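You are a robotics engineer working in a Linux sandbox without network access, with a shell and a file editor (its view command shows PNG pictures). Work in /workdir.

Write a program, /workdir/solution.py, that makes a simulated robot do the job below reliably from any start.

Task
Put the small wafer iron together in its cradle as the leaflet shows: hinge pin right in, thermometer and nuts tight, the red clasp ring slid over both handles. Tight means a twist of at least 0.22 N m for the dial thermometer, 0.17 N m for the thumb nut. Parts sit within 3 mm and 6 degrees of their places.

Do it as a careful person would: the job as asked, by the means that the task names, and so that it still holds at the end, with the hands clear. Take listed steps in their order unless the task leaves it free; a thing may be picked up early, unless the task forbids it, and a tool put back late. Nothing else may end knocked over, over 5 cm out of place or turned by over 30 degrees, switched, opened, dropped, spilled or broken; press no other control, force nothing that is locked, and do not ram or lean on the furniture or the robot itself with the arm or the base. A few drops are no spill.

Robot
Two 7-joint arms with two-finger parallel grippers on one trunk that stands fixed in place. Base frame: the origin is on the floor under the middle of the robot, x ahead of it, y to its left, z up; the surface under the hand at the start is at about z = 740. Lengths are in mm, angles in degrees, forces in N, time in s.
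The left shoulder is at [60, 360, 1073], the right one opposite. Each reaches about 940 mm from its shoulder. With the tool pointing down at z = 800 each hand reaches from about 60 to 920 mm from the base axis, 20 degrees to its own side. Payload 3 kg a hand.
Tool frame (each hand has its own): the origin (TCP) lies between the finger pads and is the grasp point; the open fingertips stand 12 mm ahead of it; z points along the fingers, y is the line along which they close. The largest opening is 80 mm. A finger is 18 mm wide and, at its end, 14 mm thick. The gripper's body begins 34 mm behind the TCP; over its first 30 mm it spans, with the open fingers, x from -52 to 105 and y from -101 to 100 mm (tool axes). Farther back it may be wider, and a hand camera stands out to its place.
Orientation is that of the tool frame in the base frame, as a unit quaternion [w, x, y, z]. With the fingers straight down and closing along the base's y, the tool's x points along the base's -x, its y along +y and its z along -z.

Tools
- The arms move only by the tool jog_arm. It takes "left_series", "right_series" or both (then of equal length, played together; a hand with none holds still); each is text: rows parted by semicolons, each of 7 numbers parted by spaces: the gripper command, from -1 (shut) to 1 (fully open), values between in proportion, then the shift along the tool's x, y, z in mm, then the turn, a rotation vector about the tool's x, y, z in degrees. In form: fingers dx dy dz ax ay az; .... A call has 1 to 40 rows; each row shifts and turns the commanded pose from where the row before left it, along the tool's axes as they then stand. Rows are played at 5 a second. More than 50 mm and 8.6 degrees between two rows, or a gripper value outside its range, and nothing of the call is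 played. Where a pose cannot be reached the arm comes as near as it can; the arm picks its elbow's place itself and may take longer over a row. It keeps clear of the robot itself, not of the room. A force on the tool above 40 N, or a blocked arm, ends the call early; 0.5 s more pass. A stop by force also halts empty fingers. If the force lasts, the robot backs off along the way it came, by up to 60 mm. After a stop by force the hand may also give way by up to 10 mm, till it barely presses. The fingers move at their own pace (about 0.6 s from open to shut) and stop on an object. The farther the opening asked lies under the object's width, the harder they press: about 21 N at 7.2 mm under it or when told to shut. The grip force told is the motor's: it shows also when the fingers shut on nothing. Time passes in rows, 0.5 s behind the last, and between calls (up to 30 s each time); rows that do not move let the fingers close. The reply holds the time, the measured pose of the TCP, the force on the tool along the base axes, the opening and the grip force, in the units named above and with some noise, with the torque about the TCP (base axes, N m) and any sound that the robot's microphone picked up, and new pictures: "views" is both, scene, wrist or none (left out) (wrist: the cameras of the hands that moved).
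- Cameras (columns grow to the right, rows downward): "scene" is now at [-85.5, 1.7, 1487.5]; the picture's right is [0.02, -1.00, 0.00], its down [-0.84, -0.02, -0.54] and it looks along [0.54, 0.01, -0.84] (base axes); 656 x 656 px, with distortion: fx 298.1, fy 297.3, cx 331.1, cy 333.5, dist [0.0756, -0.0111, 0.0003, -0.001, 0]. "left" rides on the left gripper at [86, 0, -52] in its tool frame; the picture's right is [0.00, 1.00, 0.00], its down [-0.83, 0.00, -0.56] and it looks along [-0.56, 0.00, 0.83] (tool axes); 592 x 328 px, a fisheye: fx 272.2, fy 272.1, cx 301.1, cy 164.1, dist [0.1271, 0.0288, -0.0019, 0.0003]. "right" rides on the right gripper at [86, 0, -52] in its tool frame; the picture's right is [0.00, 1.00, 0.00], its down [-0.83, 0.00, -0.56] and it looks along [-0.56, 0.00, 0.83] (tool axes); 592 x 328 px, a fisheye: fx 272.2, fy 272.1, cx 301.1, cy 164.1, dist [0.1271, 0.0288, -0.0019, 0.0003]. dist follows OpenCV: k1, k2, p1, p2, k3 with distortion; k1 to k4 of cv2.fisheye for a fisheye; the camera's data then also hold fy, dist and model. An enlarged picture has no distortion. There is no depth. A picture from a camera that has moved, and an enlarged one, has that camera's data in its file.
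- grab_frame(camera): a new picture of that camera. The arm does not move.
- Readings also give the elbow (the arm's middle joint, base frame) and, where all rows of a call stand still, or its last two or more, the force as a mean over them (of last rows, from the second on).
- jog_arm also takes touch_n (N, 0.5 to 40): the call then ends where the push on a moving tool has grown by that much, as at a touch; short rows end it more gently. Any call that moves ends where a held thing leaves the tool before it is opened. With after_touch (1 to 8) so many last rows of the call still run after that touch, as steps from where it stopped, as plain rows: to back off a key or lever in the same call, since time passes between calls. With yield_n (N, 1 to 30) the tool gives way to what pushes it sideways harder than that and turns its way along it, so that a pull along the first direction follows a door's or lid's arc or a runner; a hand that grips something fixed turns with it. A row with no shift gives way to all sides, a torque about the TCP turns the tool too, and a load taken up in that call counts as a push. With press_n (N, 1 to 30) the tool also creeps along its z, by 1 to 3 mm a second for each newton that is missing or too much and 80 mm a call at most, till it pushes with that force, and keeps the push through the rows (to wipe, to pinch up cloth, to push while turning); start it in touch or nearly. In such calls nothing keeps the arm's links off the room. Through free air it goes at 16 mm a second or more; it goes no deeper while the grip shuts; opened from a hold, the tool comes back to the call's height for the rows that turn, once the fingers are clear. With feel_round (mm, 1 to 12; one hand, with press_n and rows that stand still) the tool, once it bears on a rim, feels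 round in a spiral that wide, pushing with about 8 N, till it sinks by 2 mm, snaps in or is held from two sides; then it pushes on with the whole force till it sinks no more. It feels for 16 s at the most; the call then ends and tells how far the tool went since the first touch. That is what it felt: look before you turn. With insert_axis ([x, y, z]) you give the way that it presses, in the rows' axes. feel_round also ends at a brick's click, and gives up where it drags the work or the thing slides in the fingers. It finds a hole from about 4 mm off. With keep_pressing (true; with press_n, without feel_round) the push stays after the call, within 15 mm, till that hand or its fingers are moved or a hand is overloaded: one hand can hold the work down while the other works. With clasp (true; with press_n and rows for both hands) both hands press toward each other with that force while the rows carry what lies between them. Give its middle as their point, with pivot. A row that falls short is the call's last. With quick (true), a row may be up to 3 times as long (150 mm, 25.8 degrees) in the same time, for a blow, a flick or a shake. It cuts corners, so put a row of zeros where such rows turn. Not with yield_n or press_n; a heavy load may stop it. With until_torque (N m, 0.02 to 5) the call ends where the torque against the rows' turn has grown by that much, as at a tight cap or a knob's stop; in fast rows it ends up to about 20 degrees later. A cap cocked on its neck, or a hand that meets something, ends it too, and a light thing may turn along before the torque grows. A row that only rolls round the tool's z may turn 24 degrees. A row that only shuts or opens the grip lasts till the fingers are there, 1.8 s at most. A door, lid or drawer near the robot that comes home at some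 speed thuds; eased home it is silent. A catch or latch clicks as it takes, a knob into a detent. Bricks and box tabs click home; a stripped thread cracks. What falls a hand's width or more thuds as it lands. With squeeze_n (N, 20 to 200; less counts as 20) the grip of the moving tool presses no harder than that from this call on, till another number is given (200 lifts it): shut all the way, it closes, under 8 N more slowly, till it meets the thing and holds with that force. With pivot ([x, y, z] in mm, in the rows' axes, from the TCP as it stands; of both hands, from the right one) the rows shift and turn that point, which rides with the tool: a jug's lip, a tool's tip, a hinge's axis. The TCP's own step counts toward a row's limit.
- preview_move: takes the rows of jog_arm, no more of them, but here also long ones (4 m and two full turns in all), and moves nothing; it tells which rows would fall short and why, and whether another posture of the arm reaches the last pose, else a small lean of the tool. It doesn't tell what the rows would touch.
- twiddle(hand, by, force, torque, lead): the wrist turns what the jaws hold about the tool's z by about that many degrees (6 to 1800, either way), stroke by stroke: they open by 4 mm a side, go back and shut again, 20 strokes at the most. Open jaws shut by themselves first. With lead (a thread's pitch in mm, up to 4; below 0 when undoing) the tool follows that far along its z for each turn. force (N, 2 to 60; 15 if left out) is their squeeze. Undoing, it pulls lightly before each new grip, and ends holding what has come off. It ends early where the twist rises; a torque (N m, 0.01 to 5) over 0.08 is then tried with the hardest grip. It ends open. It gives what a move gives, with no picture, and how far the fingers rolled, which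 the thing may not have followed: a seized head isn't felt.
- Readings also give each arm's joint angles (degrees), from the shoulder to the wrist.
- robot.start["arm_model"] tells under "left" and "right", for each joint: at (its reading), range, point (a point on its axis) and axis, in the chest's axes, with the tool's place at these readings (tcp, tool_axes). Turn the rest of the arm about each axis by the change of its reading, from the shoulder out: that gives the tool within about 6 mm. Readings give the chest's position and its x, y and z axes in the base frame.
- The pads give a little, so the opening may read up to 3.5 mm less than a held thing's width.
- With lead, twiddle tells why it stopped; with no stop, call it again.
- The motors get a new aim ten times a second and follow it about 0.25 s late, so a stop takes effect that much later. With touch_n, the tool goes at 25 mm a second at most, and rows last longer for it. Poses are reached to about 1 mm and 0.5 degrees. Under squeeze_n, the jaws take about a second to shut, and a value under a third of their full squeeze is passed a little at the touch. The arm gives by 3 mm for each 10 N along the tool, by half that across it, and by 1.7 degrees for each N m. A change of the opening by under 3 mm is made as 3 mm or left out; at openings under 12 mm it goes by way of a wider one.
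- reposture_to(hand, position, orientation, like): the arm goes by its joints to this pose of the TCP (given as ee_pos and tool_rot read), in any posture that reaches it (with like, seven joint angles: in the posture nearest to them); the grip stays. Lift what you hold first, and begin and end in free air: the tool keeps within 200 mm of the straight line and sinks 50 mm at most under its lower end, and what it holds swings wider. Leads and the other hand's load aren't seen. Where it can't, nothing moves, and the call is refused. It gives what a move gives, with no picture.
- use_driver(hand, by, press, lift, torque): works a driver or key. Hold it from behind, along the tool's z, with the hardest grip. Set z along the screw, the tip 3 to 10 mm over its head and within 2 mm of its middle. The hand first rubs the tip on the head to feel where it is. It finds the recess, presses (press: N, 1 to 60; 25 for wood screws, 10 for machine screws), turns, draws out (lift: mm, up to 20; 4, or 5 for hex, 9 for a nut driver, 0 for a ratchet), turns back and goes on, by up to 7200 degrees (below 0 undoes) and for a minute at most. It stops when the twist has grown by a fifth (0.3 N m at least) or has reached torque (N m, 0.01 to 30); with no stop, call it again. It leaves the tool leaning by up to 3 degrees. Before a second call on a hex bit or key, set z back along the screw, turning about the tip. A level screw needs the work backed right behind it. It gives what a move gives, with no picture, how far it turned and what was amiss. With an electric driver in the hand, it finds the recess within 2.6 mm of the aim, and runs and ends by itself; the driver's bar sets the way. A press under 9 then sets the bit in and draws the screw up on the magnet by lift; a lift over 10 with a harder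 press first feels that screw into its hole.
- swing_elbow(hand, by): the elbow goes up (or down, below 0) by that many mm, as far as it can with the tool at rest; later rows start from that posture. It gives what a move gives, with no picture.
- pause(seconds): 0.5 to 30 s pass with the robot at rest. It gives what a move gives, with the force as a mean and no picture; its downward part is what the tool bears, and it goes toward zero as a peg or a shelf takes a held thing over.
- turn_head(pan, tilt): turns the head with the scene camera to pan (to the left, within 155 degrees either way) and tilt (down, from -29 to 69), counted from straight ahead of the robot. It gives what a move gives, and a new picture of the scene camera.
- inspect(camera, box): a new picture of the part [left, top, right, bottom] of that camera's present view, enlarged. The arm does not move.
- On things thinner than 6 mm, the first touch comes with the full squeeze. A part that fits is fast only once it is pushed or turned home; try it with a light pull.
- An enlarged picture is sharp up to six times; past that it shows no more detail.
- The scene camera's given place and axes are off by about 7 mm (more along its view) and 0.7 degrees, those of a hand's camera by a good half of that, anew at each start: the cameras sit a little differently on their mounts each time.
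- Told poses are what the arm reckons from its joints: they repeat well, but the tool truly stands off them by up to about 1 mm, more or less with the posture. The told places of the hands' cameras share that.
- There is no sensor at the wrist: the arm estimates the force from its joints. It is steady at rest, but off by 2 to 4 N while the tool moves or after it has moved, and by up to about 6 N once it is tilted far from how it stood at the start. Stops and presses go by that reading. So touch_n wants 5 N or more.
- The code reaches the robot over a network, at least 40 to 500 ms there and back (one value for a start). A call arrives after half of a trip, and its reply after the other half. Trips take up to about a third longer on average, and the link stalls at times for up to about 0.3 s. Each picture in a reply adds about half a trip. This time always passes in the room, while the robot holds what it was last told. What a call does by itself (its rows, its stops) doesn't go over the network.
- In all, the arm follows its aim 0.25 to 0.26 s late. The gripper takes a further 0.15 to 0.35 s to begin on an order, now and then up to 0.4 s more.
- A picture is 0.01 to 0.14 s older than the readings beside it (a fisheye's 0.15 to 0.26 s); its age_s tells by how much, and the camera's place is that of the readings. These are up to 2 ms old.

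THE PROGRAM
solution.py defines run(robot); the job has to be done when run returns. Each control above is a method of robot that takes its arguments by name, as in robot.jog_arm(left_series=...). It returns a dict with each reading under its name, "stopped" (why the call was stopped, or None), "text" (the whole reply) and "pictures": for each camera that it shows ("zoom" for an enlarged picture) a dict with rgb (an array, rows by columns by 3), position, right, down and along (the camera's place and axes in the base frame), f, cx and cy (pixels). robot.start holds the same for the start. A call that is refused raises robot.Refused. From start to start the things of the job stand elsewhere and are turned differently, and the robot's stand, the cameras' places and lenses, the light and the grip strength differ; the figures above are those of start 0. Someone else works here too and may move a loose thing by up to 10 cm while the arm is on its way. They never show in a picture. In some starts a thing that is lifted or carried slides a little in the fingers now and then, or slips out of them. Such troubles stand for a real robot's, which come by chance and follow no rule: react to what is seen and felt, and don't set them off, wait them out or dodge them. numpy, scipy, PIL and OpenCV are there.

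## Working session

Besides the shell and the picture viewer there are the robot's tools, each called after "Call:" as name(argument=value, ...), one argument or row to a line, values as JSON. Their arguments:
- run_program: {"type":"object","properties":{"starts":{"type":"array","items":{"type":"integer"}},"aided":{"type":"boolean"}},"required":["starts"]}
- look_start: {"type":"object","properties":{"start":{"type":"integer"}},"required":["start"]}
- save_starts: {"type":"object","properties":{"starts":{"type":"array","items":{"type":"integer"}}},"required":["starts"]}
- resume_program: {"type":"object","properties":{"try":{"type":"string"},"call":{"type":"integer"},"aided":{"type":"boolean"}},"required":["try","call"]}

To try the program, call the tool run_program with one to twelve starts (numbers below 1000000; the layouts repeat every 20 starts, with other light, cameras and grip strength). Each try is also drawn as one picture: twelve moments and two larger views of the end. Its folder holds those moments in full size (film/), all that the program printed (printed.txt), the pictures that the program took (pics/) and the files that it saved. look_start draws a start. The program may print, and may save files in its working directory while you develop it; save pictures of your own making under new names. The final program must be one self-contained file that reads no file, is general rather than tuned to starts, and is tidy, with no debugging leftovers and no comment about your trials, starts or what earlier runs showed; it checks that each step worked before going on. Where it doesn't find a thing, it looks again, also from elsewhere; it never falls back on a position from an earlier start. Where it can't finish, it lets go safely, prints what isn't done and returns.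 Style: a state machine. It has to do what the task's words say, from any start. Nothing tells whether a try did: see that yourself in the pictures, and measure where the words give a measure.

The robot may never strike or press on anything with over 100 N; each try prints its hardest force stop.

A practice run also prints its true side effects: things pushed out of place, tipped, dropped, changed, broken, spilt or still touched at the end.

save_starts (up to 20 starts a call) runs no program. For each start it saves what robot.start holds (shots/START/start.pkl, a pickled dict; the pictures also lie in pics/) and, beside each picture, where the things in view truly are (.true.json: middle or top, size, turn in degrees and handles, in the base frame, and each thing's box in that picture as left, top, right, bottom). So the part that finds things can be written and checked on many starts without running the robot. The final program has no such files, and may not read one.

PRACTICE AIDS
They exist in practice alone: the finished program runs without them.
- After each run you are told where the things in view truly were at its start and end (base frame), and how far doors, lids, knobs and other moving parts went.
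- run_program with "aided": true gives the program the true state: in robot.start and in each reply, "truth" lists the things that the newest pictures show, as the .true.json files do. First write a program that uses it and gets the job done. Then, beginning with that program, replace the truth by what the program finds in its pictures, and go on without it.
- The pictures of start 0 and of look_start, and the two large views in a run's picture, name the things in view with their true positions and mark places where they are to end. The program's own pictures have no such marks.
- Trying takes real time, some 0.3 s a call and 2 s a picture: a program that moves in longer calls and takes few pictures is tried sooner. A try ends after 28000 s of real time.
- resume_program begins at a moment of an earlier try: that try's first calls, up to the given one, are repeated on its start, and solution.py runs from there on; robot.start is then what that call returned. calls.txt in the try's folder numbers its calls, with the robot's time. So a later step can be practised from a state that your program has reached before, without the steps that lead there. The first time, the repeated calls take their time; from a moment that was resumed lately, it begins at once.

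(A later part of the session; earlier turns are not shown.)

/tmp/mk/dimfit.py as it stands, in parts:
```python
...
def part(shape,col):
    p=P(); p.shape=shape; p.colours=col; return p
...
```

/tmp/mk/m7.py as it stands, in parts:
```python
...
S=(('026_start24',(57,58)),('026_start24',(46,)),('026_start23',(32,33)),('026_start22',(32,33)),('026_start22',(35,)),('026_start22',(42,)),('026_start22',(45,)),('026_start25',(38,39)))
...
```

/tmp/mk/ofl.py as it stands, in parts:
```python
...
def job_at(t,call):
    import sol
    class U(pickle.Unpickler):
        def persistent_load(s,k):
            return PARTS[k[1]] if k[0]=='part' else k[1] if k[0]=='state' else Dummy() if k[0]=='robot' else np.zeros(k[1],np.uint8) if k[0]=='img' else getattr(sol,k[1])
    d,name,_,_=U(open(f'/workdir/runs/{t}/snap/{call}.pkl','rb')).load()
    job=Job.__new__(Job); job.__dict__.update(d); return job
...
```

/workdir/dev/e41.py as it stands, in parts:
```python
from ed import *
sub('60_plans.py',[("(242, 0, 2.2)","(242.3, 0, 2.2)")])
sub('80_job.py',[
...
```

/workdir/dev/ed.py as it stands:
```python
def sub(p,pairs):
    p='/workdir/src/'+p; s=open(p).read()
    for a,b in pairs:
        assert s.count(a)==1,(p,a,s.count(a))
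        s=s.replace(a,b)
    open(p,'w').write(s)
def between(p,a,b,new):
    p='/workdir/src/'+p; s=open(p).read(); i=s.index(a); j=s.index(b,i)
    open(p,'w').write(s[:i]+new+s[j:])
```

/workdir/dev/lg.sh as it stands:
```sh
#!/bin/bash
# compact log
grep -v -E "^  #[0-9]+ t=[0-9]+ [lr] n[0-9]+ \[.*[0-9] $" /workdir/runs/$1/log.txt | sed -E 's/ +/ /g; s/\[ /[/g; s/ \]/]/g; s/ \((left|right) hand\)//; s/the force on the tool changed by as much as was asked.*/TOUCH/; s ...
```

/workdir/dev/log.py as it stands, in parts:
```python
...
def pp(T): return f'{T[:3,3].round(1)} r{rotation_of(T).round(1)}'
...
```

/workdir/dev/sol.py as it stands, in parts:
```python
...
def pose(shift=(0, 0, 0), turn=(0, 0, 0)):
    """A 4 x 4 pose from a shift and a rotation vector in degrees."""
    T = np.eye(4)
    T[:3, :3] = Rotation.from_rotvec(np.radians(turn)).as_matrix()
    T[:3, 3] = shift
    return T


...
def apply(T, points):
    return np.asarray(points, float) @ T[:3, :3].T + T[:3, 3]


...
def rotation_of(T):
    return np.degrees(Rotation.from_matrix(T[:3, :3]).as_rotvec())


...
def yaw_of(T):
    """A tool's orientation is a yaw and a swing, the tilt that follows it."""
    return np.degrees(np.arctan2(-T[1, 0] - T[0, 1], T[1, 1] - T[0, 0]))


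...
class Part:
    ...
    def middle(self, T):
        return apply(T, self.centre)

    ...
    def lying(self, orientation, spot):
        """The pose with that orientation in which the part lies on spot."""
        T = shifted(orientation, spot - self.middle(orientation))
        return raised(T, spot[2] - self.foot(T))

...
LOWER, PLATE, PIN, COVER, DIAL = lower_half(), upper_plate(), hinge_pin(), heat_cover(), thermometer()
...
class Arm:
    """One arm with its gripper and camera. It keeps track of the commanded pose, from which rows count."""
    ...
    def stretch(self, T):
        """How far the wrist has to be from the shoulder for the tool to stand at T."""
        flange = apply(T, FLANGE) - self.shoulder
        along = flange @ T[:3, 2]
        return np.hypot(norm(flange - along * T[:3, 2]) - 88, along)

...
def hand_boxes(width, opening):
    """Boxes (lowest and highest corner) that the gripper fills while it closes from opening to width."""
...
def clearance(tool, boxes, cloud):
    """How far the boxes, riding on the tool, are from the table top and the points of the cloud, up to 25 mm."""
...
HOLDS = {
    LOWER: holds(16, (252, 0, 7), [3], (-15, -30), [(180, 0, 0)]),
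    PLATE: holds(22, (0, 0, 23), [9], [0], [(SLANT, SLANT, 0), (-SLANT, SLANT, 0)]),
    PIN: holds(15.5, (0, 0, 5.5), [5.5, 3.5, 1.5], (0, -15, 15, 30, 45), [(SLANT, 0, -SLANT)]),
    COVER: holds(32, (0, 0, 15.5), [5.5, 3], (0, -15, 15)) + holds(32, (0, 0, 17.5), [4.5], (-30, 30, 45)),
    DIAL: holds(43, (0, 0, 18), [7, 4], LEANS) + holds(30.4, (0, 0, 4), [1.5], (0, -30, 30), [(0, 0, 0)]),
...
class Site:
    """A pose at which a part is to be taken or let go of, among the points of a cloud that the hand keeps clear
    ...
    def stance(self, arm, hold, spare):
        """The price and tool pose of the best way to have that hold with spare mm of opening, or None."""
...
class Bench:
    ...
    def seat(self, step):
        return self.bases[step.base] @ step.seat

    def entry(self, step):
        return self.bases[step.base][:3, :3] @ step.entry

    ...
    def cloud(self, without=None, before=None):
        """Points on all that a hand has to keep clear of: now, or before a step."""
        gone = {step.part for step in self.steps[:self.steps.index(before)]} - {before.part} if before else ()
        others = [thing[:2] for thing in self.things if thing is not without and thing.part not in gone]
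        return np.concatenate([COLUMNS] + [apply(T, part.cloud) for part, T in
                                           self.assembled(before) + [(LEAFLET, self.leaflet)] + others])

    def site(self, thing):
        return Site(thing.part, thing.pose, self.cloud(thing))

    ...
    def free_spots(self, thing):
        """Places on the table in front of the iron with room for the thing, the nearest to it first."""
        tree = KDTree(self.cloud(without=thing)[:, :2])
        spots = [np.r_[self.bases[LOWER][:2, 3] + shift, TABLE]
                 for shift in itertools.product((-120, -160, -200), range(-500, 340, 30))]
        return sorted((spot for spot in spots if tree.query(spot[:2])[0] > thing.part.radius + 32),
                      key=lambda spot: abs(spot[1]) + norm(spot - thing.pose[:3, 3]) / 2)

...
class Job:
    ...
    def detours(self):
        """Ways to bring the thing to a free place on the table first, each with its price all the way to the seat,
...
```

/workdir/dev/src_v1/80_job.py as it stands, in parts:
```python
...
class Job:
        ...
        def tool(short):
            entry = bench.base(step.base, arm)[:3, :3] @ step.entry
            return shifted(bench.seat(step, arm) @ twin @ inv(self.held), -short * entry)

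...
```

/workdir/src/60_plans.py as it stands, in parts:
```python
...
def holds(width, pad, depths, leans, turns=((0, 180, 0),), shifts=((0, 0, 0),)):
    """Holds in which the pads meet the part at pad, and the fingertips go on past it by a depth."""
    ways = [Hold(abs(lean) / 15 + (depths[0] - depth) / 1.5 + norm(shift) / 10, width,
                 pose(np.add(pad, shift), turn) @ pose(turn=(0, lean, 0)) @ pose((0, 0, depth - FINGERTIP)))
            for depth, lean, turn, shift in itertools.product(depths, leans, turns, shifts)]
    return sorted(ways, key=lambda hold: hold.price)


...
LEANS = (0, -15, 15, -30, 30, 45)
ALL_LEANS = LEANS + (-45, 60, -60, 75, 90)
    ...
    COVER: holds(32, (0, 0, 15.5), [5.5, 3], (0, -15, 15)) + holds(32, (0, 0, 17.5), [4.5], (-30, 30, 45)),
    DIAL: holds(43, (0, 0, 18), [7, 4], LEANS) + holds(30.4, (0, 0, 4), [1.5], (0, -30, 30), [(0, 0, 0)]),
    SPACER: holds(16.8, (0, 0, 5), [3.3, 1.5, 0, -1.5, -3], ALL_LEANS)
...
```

Call:
resume_program(
  try="034_start101",
  call=169,
)

```text
start 101: the program ran to its end; ended at 517 s after 109 calls; force stops 0; side effects: none; picture: runs/035_start101/film.png
truly, at the start (base frame, mm): upper baking plate middle [407.0, 176.0, 766.0], turned 98.0 degrees; hinge pin middle [411.0, -259.0, 756.0], turned -85.0 degrees; heat cover middle [610.0, 190.0, 751.0], turned -96.0 degrees; handle grip middle [602.0, -399.0, 747.0], turned 96.0 degrees; clasp ring middle [450.0, -501.0, 754.0], turned 122.0 degrees; heat spacer middle [677.0, -170.0, 745.0], turned -20.0 degrees; heat spacer middle [426.0, -107.0, 745.0], turned 28.0 degrees; dial thermometer middle [754.0, -280.0, 752.0], turned -158.0 degrees; thumb nut middle [450.0, -326.0, 754.0], turned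 -85.0 degrees; thumb nut middle [487.0, -408.0, 754.0], turned -44.0 degrees; iron parts board middle [420.0, -324.0, 746.0], turned -85.0 degrees; small iron lower half middle [592.0, -105.0, 779.0], turned -90.0 degrees; leaflet middle [835.0, -11.0, 873.0], turned -94.0 degrees
truly, at the end (base frame, mm): upper baking plate middle [594.0, -107.0, 801.0], turned -90.0 degrees; hinge pin middle [589.0, 69.0, 784.0], turned -91.0 degrees; heat cover middle [595.0, -24.0, 799.0], turned -110.0 degrees; handle grip middle [602.0, -399.0, 747.0], turned 96.0 degrees; clasp ring middle [450.0, -501.0, 754.0], turned 122.0 degrees; heat spacer middle [391.0, -45.0, 745.0], turned 31.0 degrees; heat spacer middle [426.0, -107.0, 745.0], turned 28.0 degrees; dial thermometer middle [435.0, 13.0, 752.0], turned -43.0 degrees; thumb nut middle [450.0, -326.0, 754.0], turned -85.0 degrees; thumb nut middle [487.0, -408.0, 754.0], turned -44.0 degrees; small iron lower half middle [592.0, -105.0, 779.0], turned -91.0 degrees; take-home box left lid wing middle [399.0, -817.0, 741.0], turned to 0.0 degrees (shut 90.0, open 0.0); iron parts board middle [420.0, -324.0, 746.0], turned -85.0 degrees; take-home box lid flap middle [502.0, -722.0, 741.0], turned to 0.0 degrees (shut 90.0, open 0.0); take-home box lid middle [502.0, -820.0, 741.0], turned to 0.0 degrees (shut 90.0, open 0.0); take-home box left back ear middle [389.0, -924.0, 741.0], turned to 0.0 degrees (shut 90.0, open 0.0)
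truly, parts that move: take-home box left lid wing turns from 90 (shut) to 0 (open) degrees: 0 at the start, 0 to 0 on the way, 0 at the end; take-home box lid flap turns from 90 (shut) to 0 (open) degrees: 0 at the start, 0 to 0 on the way, 0 at the end; take-home box lid turns from 90 (shut) to 0 (open) degrees: 0 at the start, 0 to 0 on the way, 0 at the end; take-home box left back ear turns from 90 (shut) to 0 (open) degrees: 0 at the start, 0 to 0 on the way, 0 at the end
[185] grasp: the part has slipped out of its hold
dev stop 278
```

```bash
cd /workdir; dev/lg.sh 035_start101 230 | head -120
```

```text
== choose thermometer (call 169)
 plan thermometer 0.0s right 0.1 open 57 take [694. -249. 764.] yaw 45 sw [0. -0.] put [595. -27. 834.] yaw 75 sw [0. -0.]
== measure thermometer (call 169)
 stock 47 0.4s clasp ring(455,-508 0.39) parts board(420,-325 0.43) thumb nut(486,-409 0.72) thumb nut(449,-327 0.71) handle grip(602,-400 0.39) thermometer(699,-249 0.56) spacer(392,-47 0.93) spacer(423,-111 0.44)
 plan thermometer 0.0s None
 plan thermometer 0.0s None
 plan thermometer 0.0s None
 plan thermometer 0.0s None
 plan thermometer 0.0s None
 plan thermometer 0.0s None
 plan thermometer 0.0s None
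 plan thermometer 0.0s None
 plan thermometer 0.0s None
 plan thermometer 0.0s None
 plan thermometer 0.0s None
 plan thermometer 0.0s None
 plan thermometer 0.0s None
 plan thermometer 0.0s None
 plan thermometer 0.0s None
 plan thermometer 0.0s None
 plan thermometer 0.0s None
 plan thermometer 0.0s None
 plan thermometer 0.0s None
 plan thermometer 0.0s None
 plan thermometer 0.0s None
 plan thermometer 0.0s None
 plan thermometer 0.0s None
 plan thermometer 0.0s None
 plan thermometer 0.0s None
 plan thermometer 0.0s None
 plan thermometer 0.0s None
 plan thermometer 0.0s None
 plan thermometer 0.0s None
 plan thermometer 0.0s None
 plan thermometer 0.0s None
 plan thermometer 0.0s None
 plan thermometer 0.0s None
 plan thermometer 0.0s None
 plan thermometer 0.0s None
 plan thermometer 0.0s None
 plan thermometer 0.0s None
 plan thermometer 0.0s right 0.1 open 44.4 take [700. -248. 771.] yaw 45 sw [0. -0.] put [435. 14. 771.] yaw 90 sw [0. 0.]
 plan thermometer 0.0s None
 plan thermometer 0.0s right 0.1 open 44.4 take [700. -248. 771.] yaw 45 sw [0. -0.] put [435. 14. 771.] yaw 90 sw [-0. 0.]
 plan thermometer 0.0s None
 plan thermometer 0.0s right 0.1 open 44.4 take [700. -248. 771.] yaw 45 sw [0. -0.] put [435. 14. 771.] yaw 90 sw [0. 0.]
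 plan thermometer 0.0s None
 plan thermometer 0.0s right 0.1 open 44.4 take [700. -248. 771.] yaw 45 sw [0. -0.] put [435. 14. 771.] yaw 90 sw [-0. 0.]
 plan thermometer 0.0s None
 plan thermometer 0.0s None
 plan thermometer 0.0s None
 plan thermometer 0.0s None
 plan thermometer 0.0s None
 plan thermometer 0.0s None
 plan thermometer 0.0s None
 plan thermometer 0.0s None
 plan thermometer 0.0s None
 plan thermometer 0.0s None
 plan thermometer 0.0s None
 plan thermometer 0.0s None
 plan thermometer 0.0s None
 plan thermometer 0.0s None
 plan thermometer 0.0s None
 plan thermometer 0.0s None
 plan thermometer 0.0s None
 plan thermometer 0.0s None
 plan thermometer 0.0s None
 plan thermometer 0.0s None
 plan thermometer 0.0s None
 plan thermometer 0.0s None
 plan thermometer 0.0s None
 plan thermometer 0.0s None
 plan thermometer 0.0s None
 plan thermometer 0.0s None
 plan thermometer 0.0s None
 plan thermometer 0.0s None
 plan thermometer 0.0s None
 plan thermometer 0.0s None
 plan thermometer 0.0s None
 plan thermometer 0.0s None
 plan thermometer 0.0s None
 plan thermometer 0.0s None
 plan thermometer 0.0s None
 plan thermometer 0.0s None
 plan thermometer 0.0s None
 plan thermometer 0.0s right 0.1 open 44.4 take [700. -248. 771.] yaw 45 sw [0. -0.] put [435. 74. 771.] yaw 90 sw [0. 0.]
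 plan thermometer 0.0s None
 plan thermometer 0.0s right 0.1 open 44.4 take [700. -248. 771.] yaw 45 sw [0. -0.] put [435. 74. 771.] yaw 90 sw [-0. 0.]
 plan thermometer 0.0s None
 plan thermometer 0.0s right 0.1 open 44.4 take [700. -248. 771.] yaw 45 sw [0. -0.] put [435. 74. 771.] yaw 90 sw [0. 0.]
 plan thermometer 0.0s None
 plan thermometer 0.0s right 0.1 open 44.4 take [700. -248. 771.] yaw 45 sw [0. -0.] put [435. 74. 771.] yaw 90 sw [-0. 0.]
 plan thermometer 0.0s None
 plan thermometer 0.0s None
 plan thermometer 0.0s None
 plan thermometer 0.0s None
 plan thermometer 0.0s None
 plan thermometer 0.0s None
 plan thermometer 0.0s None
 plan thermometer 0.0s None
 plan thermometer 0.0s None
 plan thermometer 0.0s None
 plan thermometer 0.0s None
 plan thermometer 0.0s None
 plan thermometer 0.0s None
 plan thermometer 0.0s None
 plan thermometer 0.0s None
 plan thermometer 0.0s None
 plan thermometer 0.0s None
 plan thermometer 0.0s None
 plan thermometer 0.0s None
 plan thermometer 0.0s None
 plan thermometer 0.0s None
 plan thermometer 0.0s None
 plan thermometer 0.0s None
 plan thermometer 0.0s None
 plan thermometer 0.0s None
 plan thermometer 0.0s None
 plan thermometer 0.0s None
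 plan thermometer 0.0s None
```

```bash
cd /workdir; sed -i 's/^    log(.    plan.,self.step.part.name/    if p or time.process_time()-t>0.3: log('"'"'    plan'"'"',self.step.part.name/' dev/log.py; grep -n "    plan" dev/log.py; grep -v "plan thermo" runs/035_start101/log.txt | cut -c1-200 | sed -n 8,42p; cd dev; python3 - <<'EOF'
from ofl import *
job=job_at('035_start101',178); print(pp(job.thing.pose)); b=job.bench; cloud=b.cloud(job.thing)
start=b.site(job.thing); place=b.free_spots(job.thing)[0]
for a in (90,102,108):
  for yaw in (0,180,90,-90):
    spot=DIAL.lying(pose(turn=(0,0,yaw))@pose(turn=(0,a,0)),place); S=Site(DIAL,spot,cloud)
    for h in HOLDS[DIAL]:
        if h.width<40 and h.price>1:
            tools=[t for t in spot@np.array(DIAL.twins)@h.tool if t[2,2]<-0.45]
            print(a,yaw,rotation_of(h.tool).round(),[bool(start.stance(x,h,7)) for x in job.arms],[bool(S.stance(x,h,6)) for x in job.arms],[(round(t[2,2],2),round(clearance(t,hand_boxes(30.4,36.4),S.cloud),1)) for t in tools])
EOF
```

```text
36:    if p or time.process_time()-t>0.3: log('    plan',self.step.part.name,f'{time.process_time()-t:.1f}s',p and f'{p.arm.side} {p.price:.1f} open {p.opening} take {f(p.take)} put {f(p.put)}')
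== grasp thermometer (call 178)
  #180 t=322 r n4 [ 699.5 -248.5  815.6] err [-0.44 -0.14 -0.5 ] [-0.1 -0.1  0. ] F [ 0.1 -0.3 -0.4] J [ -1  38  11 104 -11  39 -28] w 44.0 0.1 
    fit thermometer [50] [-0.36 -0.66  0.04  0.    0.    0.  ] 0.65
  #182 t=324 r n3 [ 700.1 -248.6  803.5] err [0.52 0.42 0.36] [-0.1 -0.   0. ] F [ 1.1 -0.2  0.1] J [ -1  40  11 103 -12  38 -28] w 44.0 0.0 
  #183 t=327 r n13 {'touch_n': 8} [ 699.2 -249.2  771.1] err [-0.38 -0.18 -0.04] [-0.1 -0.   0.1] F [1.7 0.3 0.7] J [  0  44  10 102 -12  35 -27] w 44.0 0.0 
  #184 t=329 r n1 [ 699.2 -249.3  771. ] err [-0.38 -0.28 -0.14] [-0.1 -0.   0.1] F [1.6 0.2 0.7] J [  0  44  10 102 -12  35 -27] w 30.0 26.6 
  #185 t=331 r n7 [ 699.3 -249.4  795.9] err [-0.28 -0.38 -0.24] [-0.1 -0.   0. ] F [ 0.9  0.5 -1.2] J [  0  41  11 103 -12  37 -28] w 0.0 16.1 stopped in row 7 (right hand): the held thing left the t
!! trouble the part has slipped out of its hold
== recover thermometer (call 185)
  #188 t=334 r n1 [ 699.3 -249.2  795.8] err [0. 0. 0.] [-0. -0. -0.] F [ 0.9  0.5 -1. ] J [  0  41  11 103 -12  37 -28] w 36.1 0.0 
  #189 t=336 r n6 [ 699.1 -249.4  841.4] err [-0.17 -0.28  0.6 ] [ 0.  -0.1  0. ] F [-0.5 -0.5 -0.3] J [ -1  35  12 104 -11  41 -29] w 36.1 0.1 
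== search thermometer (call 189)
  #191 t=339 r n9 [ 655.9 -253.   912.4] err [-0.31 -0.35 -0.67] [0.2 0.  0. ] F [ 0.2 -0.7 -0.6] J [  4  21   6 115  -3  44   7] w 36.1 0.1 
    stock 51 0.5s clasp ring(455,-508 0.39) parts board(420,-325 0.43) thumb nut(486,-409 0.72) thumb nut(449,-327 0.71) handle grip(602,-400 0.37) thermometer(697,-246 0.57) spacer(392,-47 0.93) spac
== choose thermometer (call 192)
== measure thermometer (call 192)
  #194 t=342 r n4 [ 654.4 -249.3  925.2] err [0.53 0.41 0.13] [ 0.2  0.  -0.1] F [ 0.3 -0.5 -0.9] J [  4  20   7 115  -3  46   8] w 36.1 0.1 
    stock 52 0.6s clasp ring(455,-508 0.39) parts board(420,-325 0.43) thumb nut(486,-409 0.72) thumb nut(449,-327 0.71) handle grip(602,-400 0.42) thermometer(698,-246 0.56) spacer(392,-47 0.93) spac
  #197 t=346 r n8 [ 697.4 -245.8  850.6] err [ 0.09 -0.17  0.15] [ 0.2 -0.1  0.1] F [-0.3  0.1  1. ] J [ 10  34   0 105   0  41  40] w 36.1 0.0 
  #200 t=350 r n13 [ 697.2 -245.6  850.7] err [-0.16  0.63  0.25] [-0.2  0.2 -0.1] F [-0.5  0.5 -0.3] J [ -2  34  13 105 -11  42 -23] w 36.1 0.1 
    best thermometer [53, 54] [ 698.3 -245.9  751.8] z [ 0.03  0.01 -1.  ] 0.63 of [0.62 0.62 0.62] 
== grasp thermometer (call 201)
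  #203 t=357 r n4 [ 698.1 -246.3  815.7] err [-0.17 -0.4  -0.4 ] [-0.1 -0.   0. ] F [ 0.6  0.5 -0.1] J [ -2  38  13 104 -13  39 -27] w 44.0 0.0 
    fit thermometer [55] [-0.5  -0.86  0.03  0.   -0.    0.  ] 0.64
  #205 t=359 r n3 [ 698.2 -246.1  803. ] err [ 0.43  0.66 -0.13] [-0.1 -0.   0. ] F [0.1 0.6 0.2] J [ -2  40  12 104 -13  38 -26] w 44.0 0.0 
  #206 t=362 r n13 {'touch_n': 8} [ 696.8 -247.3  771.3] err [-0.97 -0.54  0.17] [-0.1 -0.   0. ] F [-0.7  0.7  0.8] J [ -1  44  11 103 -14  35 -26] w 44.0 0.0 
  #207 t=364 r n1 [ 696.8 -247.3  770.5] err [-0.97 -0.54 -0.63] [-0.1 -0.   0. ] F [-0.6  0.9  0.4] J [ -1  44  11 103 -14  35 -26] w 30.0 26.1 
  #208 t=366 r n7 [ 696.6 -246.8  795.6] err [-1.17 -0.04 -0.53] [-0.1 -0.   0. ] F [ 0.6 -0.6 -2.1] J [ -1  40  12 104 -13  37 -26] w 30.0 24.9 
== set_down thermometer (call 208)
  #210 t=372 r n23 [434.9  11.8 816.1] err [-0.39 -0.96  0.63] [ 0.2  0.  -0.2] F [0.2 0.4 0.1] J [ 16  26  26 131 -23  28 -29] w 30.0 25.5 
  #211 t=379 r n33 {'touch_n': 6} [435.5  12.6 770.2] err [ 0.21 -0.16  2.73] [ 0.2  0.  -0.2] F [0.7 0.2 1.1] J [ 20  32  21 128 -28  24 -25] w 30.0 25.5 stopped in row 33 (right hand): the force on 
  #212 t=380 r n1 [435.4  11.8 770.3] err [ 0.14 -0.91  0.1 ] [ 0.2  0.  -0.2] F [0.7 0.6 0.5] J [ 20  32  21 129 -28  24 -25] w 35.8 0.0 
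  #213 t=382 r n6 [435.9  11.8 814.7] err [ 0.64 -0.91 -0.5 ] [ 0.2  0.  -0.2] F [ 0.8 -0.9 -0.5] J [ 17  26  26 130 -24  28 -29] w 35.8 0.0 
== choose thermometer (call 213)
  #215 t=388 r n23 [ 299.8 -700.  1049.9] err [-0.2  0.  -0.1] [ 0.1 -0.   0. ] F [ 0.7  1.5 -1. ] J [-43 -22 -11 144  -5  57 -51] w 35.8 0.1 
[ 699.9 -248.4  764. ] r[-180.    0.   -0.]
90 0 [  0. -30.   0.] [False, False] [False, False] [(np.float64(-0.48), np.float64(-14.4)), (np.float64(-0.5), np.float64(0.4)), (np.float64(-0.48), np.float64(-14.4))]
90 0 [ 0. 30.  0.] [False, False] [False, False] [(np.float64(-0.5), np.float64(-45.5)), (np.float64(-0.48), np.float64(-58.7)), (np.float64(-0.48), np.float64(-58.7))]
90 180 [  0. -30.   0.] [False, False] [False, False] [(np.float64(-0.48), np.float64(-14.4)), (np.float64(-0.5), np.float64(0.0)), (np.float64(-0.48), np.float64(-14.4))]
90 180 [ 0. 30.  0.] [False, False] [False, False] [(np.float64(-0.5), np.float64(-45.5)), (np.float64(-0.48), np.float64(-58.7)), (np.float64(-0.48), np.float64(-58.7))]
90 90 [  0. -30.   0.] [False, False] [False, False] [(np.float64(-0.48), np.float64(-14.4)), (np.float64(-0.5), np.float64(0.0)), (np.float64(-0.48), np.float64(-14.4))]
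90 90 [ 0. 30.  0.] [False, False] [False, False] [(np.float64(-0.5), np.float64(-45.5)), (np.float64(-0.48), np.float64(-58.7)), (np.float64(-0.48), np.float64(-58.7))]
90 -90 [  0. -30.   0.] [False, False] [False, False] [(np.float64(-0.48), np.float64(-14.4)), (np.float64(-0.5), np.float64(0.4)), (np.float64(-0.48), np.float64(-14.4))]
90 -90 [ 0. 30.  0.] [False, False] [False, False] [(np.float64(-0.5), np.float64(-45.5)), (np.float64(-0.48), np.float64(-58.7)), (np.float64(-0.48), np.float64(-58.7))]
102 0 [  0. -30.   0.] [False, False] [True, True] [(np.float64(-0.53), np.float64(-41.8)), (np.float64(-0.6), np.float64(-22.1)), (np.float64(-0.65), np.float64(1.6)), (np.float64(-0.67), np.float64(17.4)), (np.float64(-0.65), np.float64(1.6)), (np.float64(-0.6), np.float64(-22.1)), (np.float64(-0.53), np.float64(-41.8))]
102 0 [ 0. 30.  0.] [False, False] [False, False] [(np.float64(-0.67), np.float64(-19.9)), (np.float64(-0.65), np.float64(-32.9)), (np.float64(-0.6), np.float64(-40.5)), (np.float64(-0.53), np.float64(-42.2)), (np.float64(-0.53), np.float64(-42.2)), (np.float64(-0.6), np.float64(-40.5)), (np.float64(-0.65), np.float64(-32.9))]
102 180 [  0. -30.   0.] [False, False] [False, False] [(np.float64(-0.53), np.float64(-41.8)), (np.float64(-0.6), np.float64(-22.1)), (np.float64(-0.65), np.float64(0.0)), (np.float64(-0.67), np.float64(0.0)), (np.float64(-0.65), np.float64(0.0)), (np.float64(-0.6), np.float64(-22.1)), (np.float64(-0.53), np.float64(-41.8))]
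102 180 [ 0. 30.  0.] [False, False] [False, False] [(np.float64(-0.67), np.float64(-19.9)), (np.float64(-0.65), np.float64(-32.9)), (np.float64(-0.6), np.float64(-40.5)), (np.float64(-0.53), np.float64(-42.2)), (np.float64(-0.53), np.float64(-42.2)), (np.float64(-0.6), np.float64(-40.5)), (np.float64(-0.65), np.float64(-32.9))]
102 90 [  0. -30.   0.] [False, False] [False, False] [(np.float64(-0.53), np.float64(-41.8)), (np.float64(-0.6), np.float64(-22.1)), (np.float64(-0.65), np.float64(0.8)), (np.float64(-0.67), np.float64(0.0)), (np.float64(-0.65), np.float64(0.0)), (np.float64(-0.6), np.float64(-22.1)), (np.float64(-0.53), np.float64(-41.8))]
102 90 [ 0. 30.  0.] [False, False] [False, False] [(np.float64(-0.67), np.float64(-19.9)), (np.float64(-0.65), np.float64(-32.9)), (np.float64(-0.6), np.float64(-40.5)), (np.float64(-0.53), np.float64(-42.2)), (np.float64(-0.53), np.float64(-42.2)), (np.float64(-0.6), np.float64(-40.5)), (np.float64(-0.65), np.float64(-32.9))]
102 -90 [  0. -30.   0.] [False, False] [False, True] [(np.float64(-0.53), np.float64(-41.8)), (np.float64(-0.6), np.float64(-22.1)), (np.float64(-0.65), np.float64(1.6)), (np.float64(-0.67), np.float64(15.1)), (np.float64(-0.65), np.float64(1.6)), (np.float64(-0.6), np.float64(-22.1)), (np.float64(-0.53), np.float64(-41.8))]
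102 -90 [ 0. 30.  0.] [False, False] [False, False] [(np.float64(-0.67), np.float64(-19.9)), (np.float64(-0.65), np.float64(-32.9)), (np.float64(-0.6), np.float64(-40.5)), (np.float64(-0.53), np.float64(-42.2)), (np.float64(-0.53), np.float64(-42.2)), (np.float64(-0.6), np.float64(-40.5)), (np.float64(-0.65), np.float64(-32.9))]
108 0 [  0. -30.   0.] [False, False] [True, True] [(np.float64(-0.51), np.float64(-46.8)), (np.float64(-0.6), np.float64(-32.8)), (np.float64(-0.68), np.float64(-13.7)), (np.float64(-0.73), np.float64(9.4)), (np.float64(-0.74), np.float64(19.3)), (np.float64(-0.73), np.float64(9.4)), (np.float64(-0.68), np.float64(-13.7)), (np.float64(-0.6), np.float64(-32.8)), (np.float64(-0.51), np.float64(-46.8))]
108 0 [ 0. 30.  0.] [False, False] [False, False] [(np.float64(-0.74), np.float64(-6.7)), (np.float64(-0.73), np.float64(-19.3)), (np.float64(-0.68), np.float64(-26.7)), (np.float64(-0.6), np.float64(-32.8)), (np.float64(-0.51), np.float64(-46.8)), (np.float64(-0.51), np.float64(-46.8)), (np.float64(-0.6), np.float64(-32.8)), (np.float64(-0.68), np.float64(-26.7)), (np.float64(-0.73), np.float64(-19.3))]
108 180 [  0. -30.   0.] [False, False] [False, False] [(np.float64(-0.51), np.float64(-46.8)), (np.float64(-0.6), np.float64(-32.8)), (np.float64(-0.68), np.float64(-13.7)), (np.float64(-0.73), np.float64(0.0)), (np.float64(-0.74), np.float64(0.0)), (np.float64(-0.73), np.float64(0.0)), (np.float64(-0.68), np.float64(-13.7)), (np.float64(-0.6), np.float64(-32.8)), (np.float64(-0.51), np.float64(-46.8))]
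108 180 [ 0. 30.  0.] [False, False] [False, False] [(np.float64(-0.74), np.float64(-6.7)), (np.float64(-0.73), np.float64(-19.3)), (np.float64(-0.68), np.float64(-26.7)), (np.float64(-0.6), np.float64(-32.8)), (np.float64(-0.51), np.float64(-46.8)), (np.float64(-0.51), np.float64(-46.8)), (np.float64(-0.6), np.float64(-32.8)), (np.float64(-0.68), np.float64(-26.7)), (np.float64(-0.73), np.float64(-19.3))]
108 90 [  0. -30.   0.] [False, False] [True, False] [(np.float64(-0.51), np.float64(-46.8)), (np.float64(-0.6), np.float64(-32.8)), (np.float64(-0.68), np.float64(-13.7)), (np.float64(-0.73), np.float64(5.9)), (np.float64(-0.74), np.float64(0.0)), (np.float64(-0.73), np.float64(0.0)), (np.float64(-0.68), np.float64(-13.7)), (np.float64(-0.6), np.float64(-32.8)), (np.float64(-0.51), np.float64(-46.8))]
108 90 [ 0. 30.  0.] [False, False] [False, False] [(np.float64(-0.74), np.float64(-6.7)), (np.float64(-0.73), np.float64(-19.3)), (np.float64(-0.68), np.float64(-26.7)), (np.float64(-0.6), np.float64(-32.8)), (np.float64(-0.51), np.float64(-46.8)), (np.float64(-0.51), np.float64(-46.8)), (np.float64(-0.6), np.float64(-32.8)), (np.float64(-0.68), np.float64(-26.7)), (np.float64(-0.73), np.float64(-19.3))]
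108 -90 [  0. -30.   0.] [False, False] [False, True] [(np.float64(-0.51), np.float64(-46.8)), (np.float64(-0.6), np.float64(-32.8)), (np.float64(-0.68), np.float64(-13.7)), (np.float64(-0.73), np.float64(7.2)), (np.float64(-0.74), np.float64(15.1)), (np.float64(-0.73), np.float64(9.4)), (np.float64(-0.68), np.float64(-13.7)), (np.float64(-0.6), np.float64(-32.8)), (np.float64(-0.51), np.float64(-46.8))]
108 -90 [ 0. 30.  0.] [False, False] [False, False] [(np.float64(-0.74), np.float64(-6.7)), (np.float64(-0.73), np.float64(-19.3)), (np.float64(-0.68), np.float64(-26.7)), (np.float64(-0.6), np.float64(-32.8)), (np.float64(-0.51), np.float64(-46.8)), (np.float64(-0.51), np.float64(-46.8)), (np.float64(-0.6), np.float64(-32.8)), (np.float64(-0.68), np.float64(-26.7)), (np.float64(-0.73), np.float64(-19.3))]
```

```bash
cd /workdir/dev; python3 - <<'EOF'
from ofl import *
job=job_at('035_start101',178); b=job.bench
print([(t.part.name,t.part.middle(t.pose).round().tolist()) for t in b.things], [t is job.thing for t in b.things])
start=b.site(job.thing); arm=job.arms[1]
for h in HOLDS[DIAL]:
    if h.width<40 and h.price>1:
        print(rotation_of(h.tool).round(),[(int(yaw_of(t)),int(arm.stretch(t)),round(float(clearance(t,hand_boxes(30.4,37.4),start.cloud)),1)) for t in job.thing.pose@np.array(DIAL.twins)@h.tool][::2])
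EOF
grep -v "plan thermo" /workdir/runs/035_start101/log.txt | grep -E "^==|best|!!" | cut -c1-150 | tail -30
```

```text
[('clasp ring', [455.0, -508.0, 747.0]), ('parts board', [420.0, -325.0, 744.0]), ('thumb nut', [486.0, -409.0, 754.0]), ('thumb nut', [449.0, -327.0, 754.0]), ('handle grip', [602.0, -400.0, 747.0]), ('spacer', [392.0, -47.0, 745.0]), ('spacer', [423.0, -111.0, 748.0]), ('thermometer', [700.0, -248.0, 752.0])] [False, False, False, False, False, False, False, True]
[  0. -30.   0.] [(-179, 685, 0.0), (150, 662, 0.0), (120, 618, 0.0), (90, 565, 0.0), (60, 520, 0.0), (30, 497, 0.0), (0, 494, 0.0), (-30, 510, 0.0), (-60, 548, 0.0), (-90, 600, 0.0), (-120, 649, 0.0), (-150, 680, 0.0)]
[ 0. 30.  0.] [(179, 494, 0.0), (149, 510, 0.0), (119, 548, 0.0), (89, 600, 0.0), (59, 649, 0.0), (29, 680, 0.0), (0, 685, 0.0), (-29, 662, 0.0), (-59, 618, 0.0), (-89, 565, 0.0), (-119, 520, 0.0), (-149, 497, 0.0)]
== choose thermometer (call 169)
== measure thermometer (call 169)
    best thermometer [48, 49] [ 699.9 -248.4  751.9] z [ 0.02  0.   -1.  ] 0.63 of [0.63 0.63 0.62] 
== grasp thermometer (call 178)
!! trouble the part has slipped out of its hold
== recover thermometer (call 185)
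== search thermometer (call 189)
== choose thermometer (call 192)
== measure thermometer (call 192)
    best thermometer [53, 54] [ 698.3 -245.9  751.8] z [ 0.03  0.01 -1.  ] 0.63 of [0.62 0.62 0.62] 
== grasp thermometer (call 201)
== set_down thermometer (call 208)
== choose thermometer (call 213)
== measure thermometer (call 215)
    best thermometer [57, 58] [434.3  15.3 751.9] z [ 0.02 -0.   -1.  ] 0.66 of [0.66 0.66 0.66] 
== grasp thermometer (call 224)
== set_down thermometer (call 231)
== choose thermometer (call 236)
== measure thermometer (call 236)
    best thermometer [61, 62] [435.2  12.7 751.9] z [ 0.03 -0.   -1.  ] 0.68 of [0.68 0.67 0.67] 
== grasp thermometer (call 245)
== set_down thermometer (call 252)
== choose thermometer (call 257)
== measure thermometer (call 257)
    best thermometer [65, 66] [434.5  12.4 751.6] z [ 0.02  0.   -1.  ] 0.64 of [0.64 0.64 0.64] 
== grasp thermometer (call 266)
== set_down thermometer (call 273)
```

```bash
cd /workdir/dev; python3 - <<'EOF'
from ofl import *
job=job_at('035_start101',224); b=job.bench
start=b.site(job.thing); cloud=b.cloud(job.thing)
for arm in job.arms:
  for h in HOLDS[DIAL]:
    if h.width<40 and h.price>1:
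        print(arm.side,rotation_of(h.tool).round(),start.stance(arm,h,7) is not None,[(int(yaw_of(t)),int(arm.stretch(t)),round(float(clearance(t,hand_boxes(30.4,37.4),start.cloud)),1)) for t in job.thing.pose@np.array(DIAL.twins)@h.tool][::2])
print(np.array(b.free_spots(job.thing)[:12:3]))
for rest in DIAL.rests:
    sides=np.ptp(apply(rest,DIAL.cloud),axis=0); print(sides,0.42*np.degrees(np.arctan2(sides,sides[2])))
EOF
```

```text
left [  0. -30.   0.] True [(179, 521, 0.0), (150, 545, 0.0), (120, 542, 0.0), (90, 515, 0.0), (60, 469, 2.7), (30, 418, 12.0), (0, 380, 12.0), (-30, 365, 12.0), (-60, 366, 12.0), (-90, 385, 12.0), (-120, 426, 0.0), (-150, 477, 0.0)]
left [ 0. 30.  0.] True [(-179, 380, 14.8), (149, 365, 14.8), (119, 366, 14.8), (89, 385, 14.8), (59, 426, 0.0), (29, 477, 0.0), (0, 521, 9.0), (-29, 545, 5.2), (-59, 542, 0.0), (-89, 515, 0.0), (-119, 469, 14.8), (-149, 418, 14.8)]
right [  0. -30.   0.] True [(179, 538, 0.0), (150, 493, 0.0), (120, 442, 0.0), (90, 402, 0.0), (60, 385, 2.7), (30, 385, 12.0), (0, 402, 12.0), (-30, 442, 12.0), (-60, 493, 12.0), (-90, 539, 12.0), (-120, 565, 0.0), (-150, 565, 0.0)]
right [ 0. 30.  0.] True [(-179, 402, 14.8), (149, 442, 14.8), (119, 493, 14.8), (89, 539, 14.8), (59, 565, 0.0), (29, 565, 0.0), (0, 538, 9.0), (-29, 493, 5.2), (-59, 442, 0.0), (-89, 402, 0.0), (-119, 385, 14.8), (-149, 385, 14.8)]
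[[435.29  13.84 740.  ]
 [435.29  73.84 740.  ]
 [395.29 103.84 740.  ]
 [395.29 133.84 740.  ]]
[43.05 43.   24.  ] [25.56 25.55 18.9 ]
[36.99 43.   42.57] [17.21 19.02 18.9 ]
[24.   43.   43.05] [12.24 18.89 18.9 ]
[43.05 43.   24.  ] [25.56 25.55 18.9 ]
```

```bash
cd /workdir/dev; python3 - <<'EOF'
from ofl import *
job=job_at('035_start101',224); b=job.bench
for p,spot,plan in job.detours(): print(round(p,1),pp(spot),plan.arm.side,round(plan.price,1))
cloud=b.cloud(job.thing,before=job.step); seat=Site(DIAL,b.seat(job.step),cloud,-job.step.run_up*b.entry(job.step))
place=b.free_spots(job.thing)[0]
for h in HOLDS[DIAL]:
    if h.width>40:
        print(rotation_of(h.tool).round(),h.tool[:3,3].round(),'seat',[seat.stance(a,h,6) is not None for a in job.arms],*[(a,[Site(DIAL,DIAL.lying(pose(turn=(0,0,y))@pose(turn=(0,a,0)),place),cloud).stance(job.arms[0],h,7) is not None for y in (0,90,180,-90)]) for a in (64,90)])
EOF
```

```text
34.0 [423.6  13.8 765.7] r[  0.  102.2   0. ] left 2.9
33.5 [435.3  25.6 765.7] r[ 78.2  78.2 -63.1] right 2.5
30.0 [435.3  13.8 764. ] r[  0. 180.   0.] left 0.0
30.0 [435.3  13.8 764. ] r[-180.    0.    0.] left 0.0
30.0 [435.3  13.8 764. ] r[-127.3  127.3    0. ] left 0.0
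30.0 [435.3  13.8 764. ] r[127.3 127.3  -0. ] left 0.0
34.0 [423.6  73.8 765.7] r[  0.  102.2   0. ] left 3.0
35.4 [435.3  62.1 765.7] r[-78.2  78.2  63.1] left 4.4
33.5 [435.3  85.6 765.7] r[ 78.2  78.2 -63.1] right 2.5
30.1 [435.3  73.8 764. ] r[  0. 180.   0.] left 0.1
30.1 [435.3  73.8 764. ] r[-180.    0.    0.] left 0.1
30.1 [435.3  73.8 764. ] r[-127.3  127.3    0. ] left 0.1
30.1 [435.3  73.8 764. ] r[127.3 127.3  -0. ] left 0.1
34.0 [383.6 103.8 765.7] r[  0.  102.2   0. ] left 3.0
33.9 [407.  103.8 765.7] r[-140.1    0.   113. ] left 2.8
33.1 [395.3  92.1 765.7] r[-78.2  78.2  63.1] left 2.1
33.6 [395.3 115.6 765.7] r[ 78.2  78.2 -63.1] right 2.6
[  0. 180.   0.] [-0.  0. 24.] seat [True, True] (64, [False, False, False, False]) (90, [False, False, False, False])
[  0. 165.   0.] [-1.  0. 23.] seat [True, True] (64, [False, False, True, False]) (90, [False, False, False, False])
[  -0. -165.   -0.] [ 1.  0. 23.] seat [True, True] (64, [False, False, False, False]) (90, [False, False, False, False])
[  0. 150.   0.] [-3.  0. 23.] seat [True, True] (64, [False, False, True, True]) (90, [False, False, False, False])
[  -0. -150.   -0.] [ 3.  0. 23.] seat [True, True] (64, [False, False, False, False]) (90, [False, False, False, False])
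[  0. 180.   0.] [-0.  0. 27.] seat [True, True] (64, [False, False, False, False]) (90, [False, False, False, False])
[  -0. -135.   -0.] [ 4.  0. 22.] seat [True, True] (64, [False, True, True, False]) (90, [False, False, False, False])
[  0. 165.   0.] [-2.  0. 26.] seat [True, True] (64, [False, False, True, False]) (90, [False, False, False, False])
[  -0. -165.   -0.] [ 2.  0. 26.] seat [True, True] (64, [False, False, False, False]) (90, [False, False, False, False])
[  0. 150.   0.] [-4.  0. 25.] seat [True, True] (64, [False, False, True, True]) (90, [False, False, False, False])
[  -0. -150.   -0.] [ 4.  0. 25.] seat [True, True] (64, [False, True, True, False]) (90, [False, False, False, False])
[  -0. -135.   -0.] [ 6.  0. 24.] seat [True, True] (64, [False, True, True, False]) (90, [False, False, False, False])
```

```bash
cd /workdir/dev; python3 - <<'EOF'
from ed import *
sub('60_plans.py',[("DIAL: holds(43, (0, 0, 18), [7, 4], LEANS)","DIAL: holds(43, (0, 0, 18), [7, 4], ALL_LEANS)")])
EOF
cd /workdir; dev/build.sh log.py; cd dev; python3 - <<'EOF'
from ofl import *
job=job_at('035_start101',224); b=job.bench
for p,spot,plan in job.detours(): print(round(p,1),pp(spot),plan.arm.side,round(plan.price,1))
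EOF
cd /workdir; cat > dev/h3.py <<'EOF'
Arm.gripped=0.0
MAXTROUBLE=8
_drive=drive
def drive(job,state,until=None):
    return _drive(job,state,lambda job,state: job.bench.steps[3].done)
EOF
dev/resume.sh 035_start101 213 h3.py; cat runs/035_start101/calls.txt | head -3; wc -l runs/035_start101/calls.txt
```

```text
10.6 [423.6  13.8 765.7] r[  0.  102.2   0. ] left 2.9
1 4.4 s jog_arm
2 7.4 s jog_arm
3 8.7 s turn_head
278 runs/035_start101/calls.txt
```

Call:
resume_program(
  try="035_start101",
  call=213,
)

```text
start 101: the program ran to its end; ended at 527 s after 88 calls; force stops 0; side effects: none; picture: runs/036_start101/film.png
truly, at the start (base frame, mm): upper baking plate middle [407.0, 176.0, 766.0], turned 98.0 degrees; hinge pin middle [411.0, -259.0, 756.0], turned -85.0 degrees; heat cover middle [610.0, 190.0, 751.0], turned -96.0 degrees; handle grip middle [602.0, -399.0, 747.0], turned 96.0 degrees; clasp ring middle [450.0, -501.0, 754.0], turned 122.0 degrees; heat spacer middle [677.0, -170.0, 745.0], turned -20.0 degrees; heat spacer middle [426.0, -107.0, 745.0], turned 28.0 degrees; dial thermometer middle [754.0, -280.0, 752.0], turned -158.0 degrees; thumb nut middle [450.0, -326.0, 754.0], turned -85.0 degrees; thumb nut middle [487.0, -408.0, 754.0], turned -44.0 degrees; iron parts board middle [420.0, -324.0, 746.0], turned -85.0 degrees; small iron lower half middle [592.0, -105.0, 779.0], turned -90.0 degrees; leaflet middle [835.0, -11.0, 873.0], turned -94.0 degrees
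truly, at the end (base frame, mm): upper baking plate middle [594.0, -107.0, 801.0], turned -90.0 degrees; hinge pin middle [589.0, 69.0, 784.0], turned -91.0 degrees; heat cover middle [595.0, -24.0, 799.0], turned -110.0 degrees; handle grip middle [602.0, -399.0, 747.0], turned 96.0 degrees; clasp ring middle [450.0, -501.0, 754.0], turned 122.0 degrees; heat spacer middle [391.0, -45.0, 745.0], turned 31.0 degrees; heat spacer middle [426.0, -107.0, 745.0], turned 28.0 degrees; dial thermometer middle [436.0, 11.0, 762.0], turned -90.0 degrees; thumb nut middle [450.0, -326.0, 754.0], turned -85.0 degrees; thumb nut middle [487.0, -408.0, 754.0], turned -44.0 degrees; small iron lower half middle [592.0, -105.0, 779.0], turned -91.0 degrees; take-home box left lid wing middle [399.0, -817.0, 741.0], turned to 0.0 degrees (shut 90.0, open 0.0); iron parts board middle [420.0, -324.0, 746.0], turned -85.0 degrees; leaflet middle [835.0, -11.0, 873.0], turned -94.0 degrees; take-home box lid flap middle [502.0, -722.0, 741.0], turned to 0.0 degrees (shut 90.0, open 0.0); take-home box lid middle [502.0, -820.0, 741.0], turned to 0.0 degrees (shut 90.0, open 0.0)
truly, parts that move: take-home box lid flap turns from 90 (shut) to 0 (open) degrees: 0 at the start, 0 to 0 on the way, 0 at the end; take-home box lid turns from 90 (shut) to 0 (open) degrees: 0 at the start, 0 to 0 on the way, 0 at the end; take-home box left lid wing turns from 90 (shut) to 0 (open) degrees: 0 at the start, 0 to 0 on the way, 0 at the end
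[245] measure: the thermometer is not where it was
[259] measure: the thermometer is not where it was
[273] measure: the thermometer is not where it was
[287] measure: the thermometer is not where it was
[301] measure: the thermometer is not where it was
dev stop 301
```

```bash
cd /workdir; grep -E "^==|best|!!|plan|gauge|touch_n|twiddle" runs/036_start101/log.txt | cut -c1-220 | tail -50
```

```text
== choose thermometer (call 213)
== measure thermometer (call 215)
    plan thermometer 0.0s left 2.9 open 44.4 take [435.  20. 770.] yaw -90 sw [ -0. -30.] put [419.  14. 772.] yaw -180 sw [-0. 48.]
    plan thermometer 0.1s left 6.6 open 57 take [444.  14. 766.] yaw -0 sw [ 0. 30.] put [590. -27. 831.] yaw -0 sw [ -0. -60.]
    best thermometer [57, 58] [434.6  14.7 752. ] z [ 0.02 -0.02 -1.  ] 0.67 of [0.66 0.66 0.66] 
== grasp thermometer (call 224)
  #229 t=415 l n13 {'touch_n': 8} [435.   22.1 770.1] err [0.06 0.19 0.42] [0.2 0.2 0. ] F [ 0.5  2.  -0.6] J [-16  46  38 136 -63  -3 -16] w 44.0 0.0 
== set_down thermometer (call 231)
  #234 t=433 l n33 {'touch_n': 6} [418.1  13.3 770. ] err [-0.71 -0.54  0.29] [ 0.2 -0.1 -0.1] F [-0.4  0.5  2. ] J [   5   37   44  138 -121   59  -32] w 29.4 26.1 
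== choose thermometer (call 236)
== measure thermometer (call 236)
    best thermometer [61, 62] [442.4   5.  753.1] z [0.98 0.06 0.21] 0.28 of [0.28 0.28 0.28] 
!! trouble the thermometer is not where it was
== recover thermometer (call 245)
== search thermometer (call 247)
== choose thermometer (call 250)
== measure thermometer (call 250)
    best thermometer [65, 66] [450.4  11.  760.3] z [0.99 0.1  0.03] 0.27 of [0.27 0.27 0.26] 
!! trouble the thermometer is not where it was
== recover thermometer (call 259)
== search thermometer (call 261)
== choose thermometer (call 264)
    plan thermometer 0.1s left 5.5 open 57 take [442.  11. 766.] yaw -14 sw [-0. 30.] put [590. -27. 831.] yaw -0 sw [ -0. -60.]
== measure thermometer (call 264)
    best thermometer [69, 70] [436.6  11.4 762.5] z [0.77 0.3  0.56] 0.3 of [0.29 0.23 0.23] 
!! trouble the thermometer is not where it was
== recover thermometer (call 273)
== search thermometer (call 275)
== choose thermometer (call 278)
    plan thermometer 0.1s left 9.5 open 57 take [450.  14. 769.] yaw -3 sw [16. 29.] put [587. -27. 833.] yaw -0 sw [ -0. -60.]
== measure thermometer (call 278)
    best thermometer [73, 74] [441.7   5.6 755. ] z [0.98 0.07 0.2 ] 0.28 of [0.28 0.27 0.26] 
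!! trouble the thermometer is not where it was
== recover thermometer (call 287)
== search thermometer (call 289)
== choose thermometer (call 292)
== measure thermometer (call 292)
    best thermometer [77, 78] [450.9  11.1 759.5] z [0.99 0.1  0.04] 0.28 of [0.27 0.27 0.25] 
!! trouble the thermometer is not where it was
```

```bash
cd /workdir; python3 dev/vw.py 036_start101 60-62 68-70 -c 3 -s 500; grep stock runs/036_start101/log.txt | grep -o "stock [0-9]*\|thermometer([^)]*)" | paste -s
```

```text
stock 56	thermometer(434,15 0.61)	stock 60	thermometer(436,11 0.53)	stock 63	thermometer(459,6 0.21)	stock 64	thermometer(459,6 0.21)	stock 67	thermometer(434,13 0.24)	stock 68	thermometer(436,11 0.52)	stock 71	thermometer(440,12 0.25)	stock 72	thermometer(436,11 0.54)	stock 75	thermometer(458,6 0.21)	stock 76	thermometer(458,6 0.21)
```

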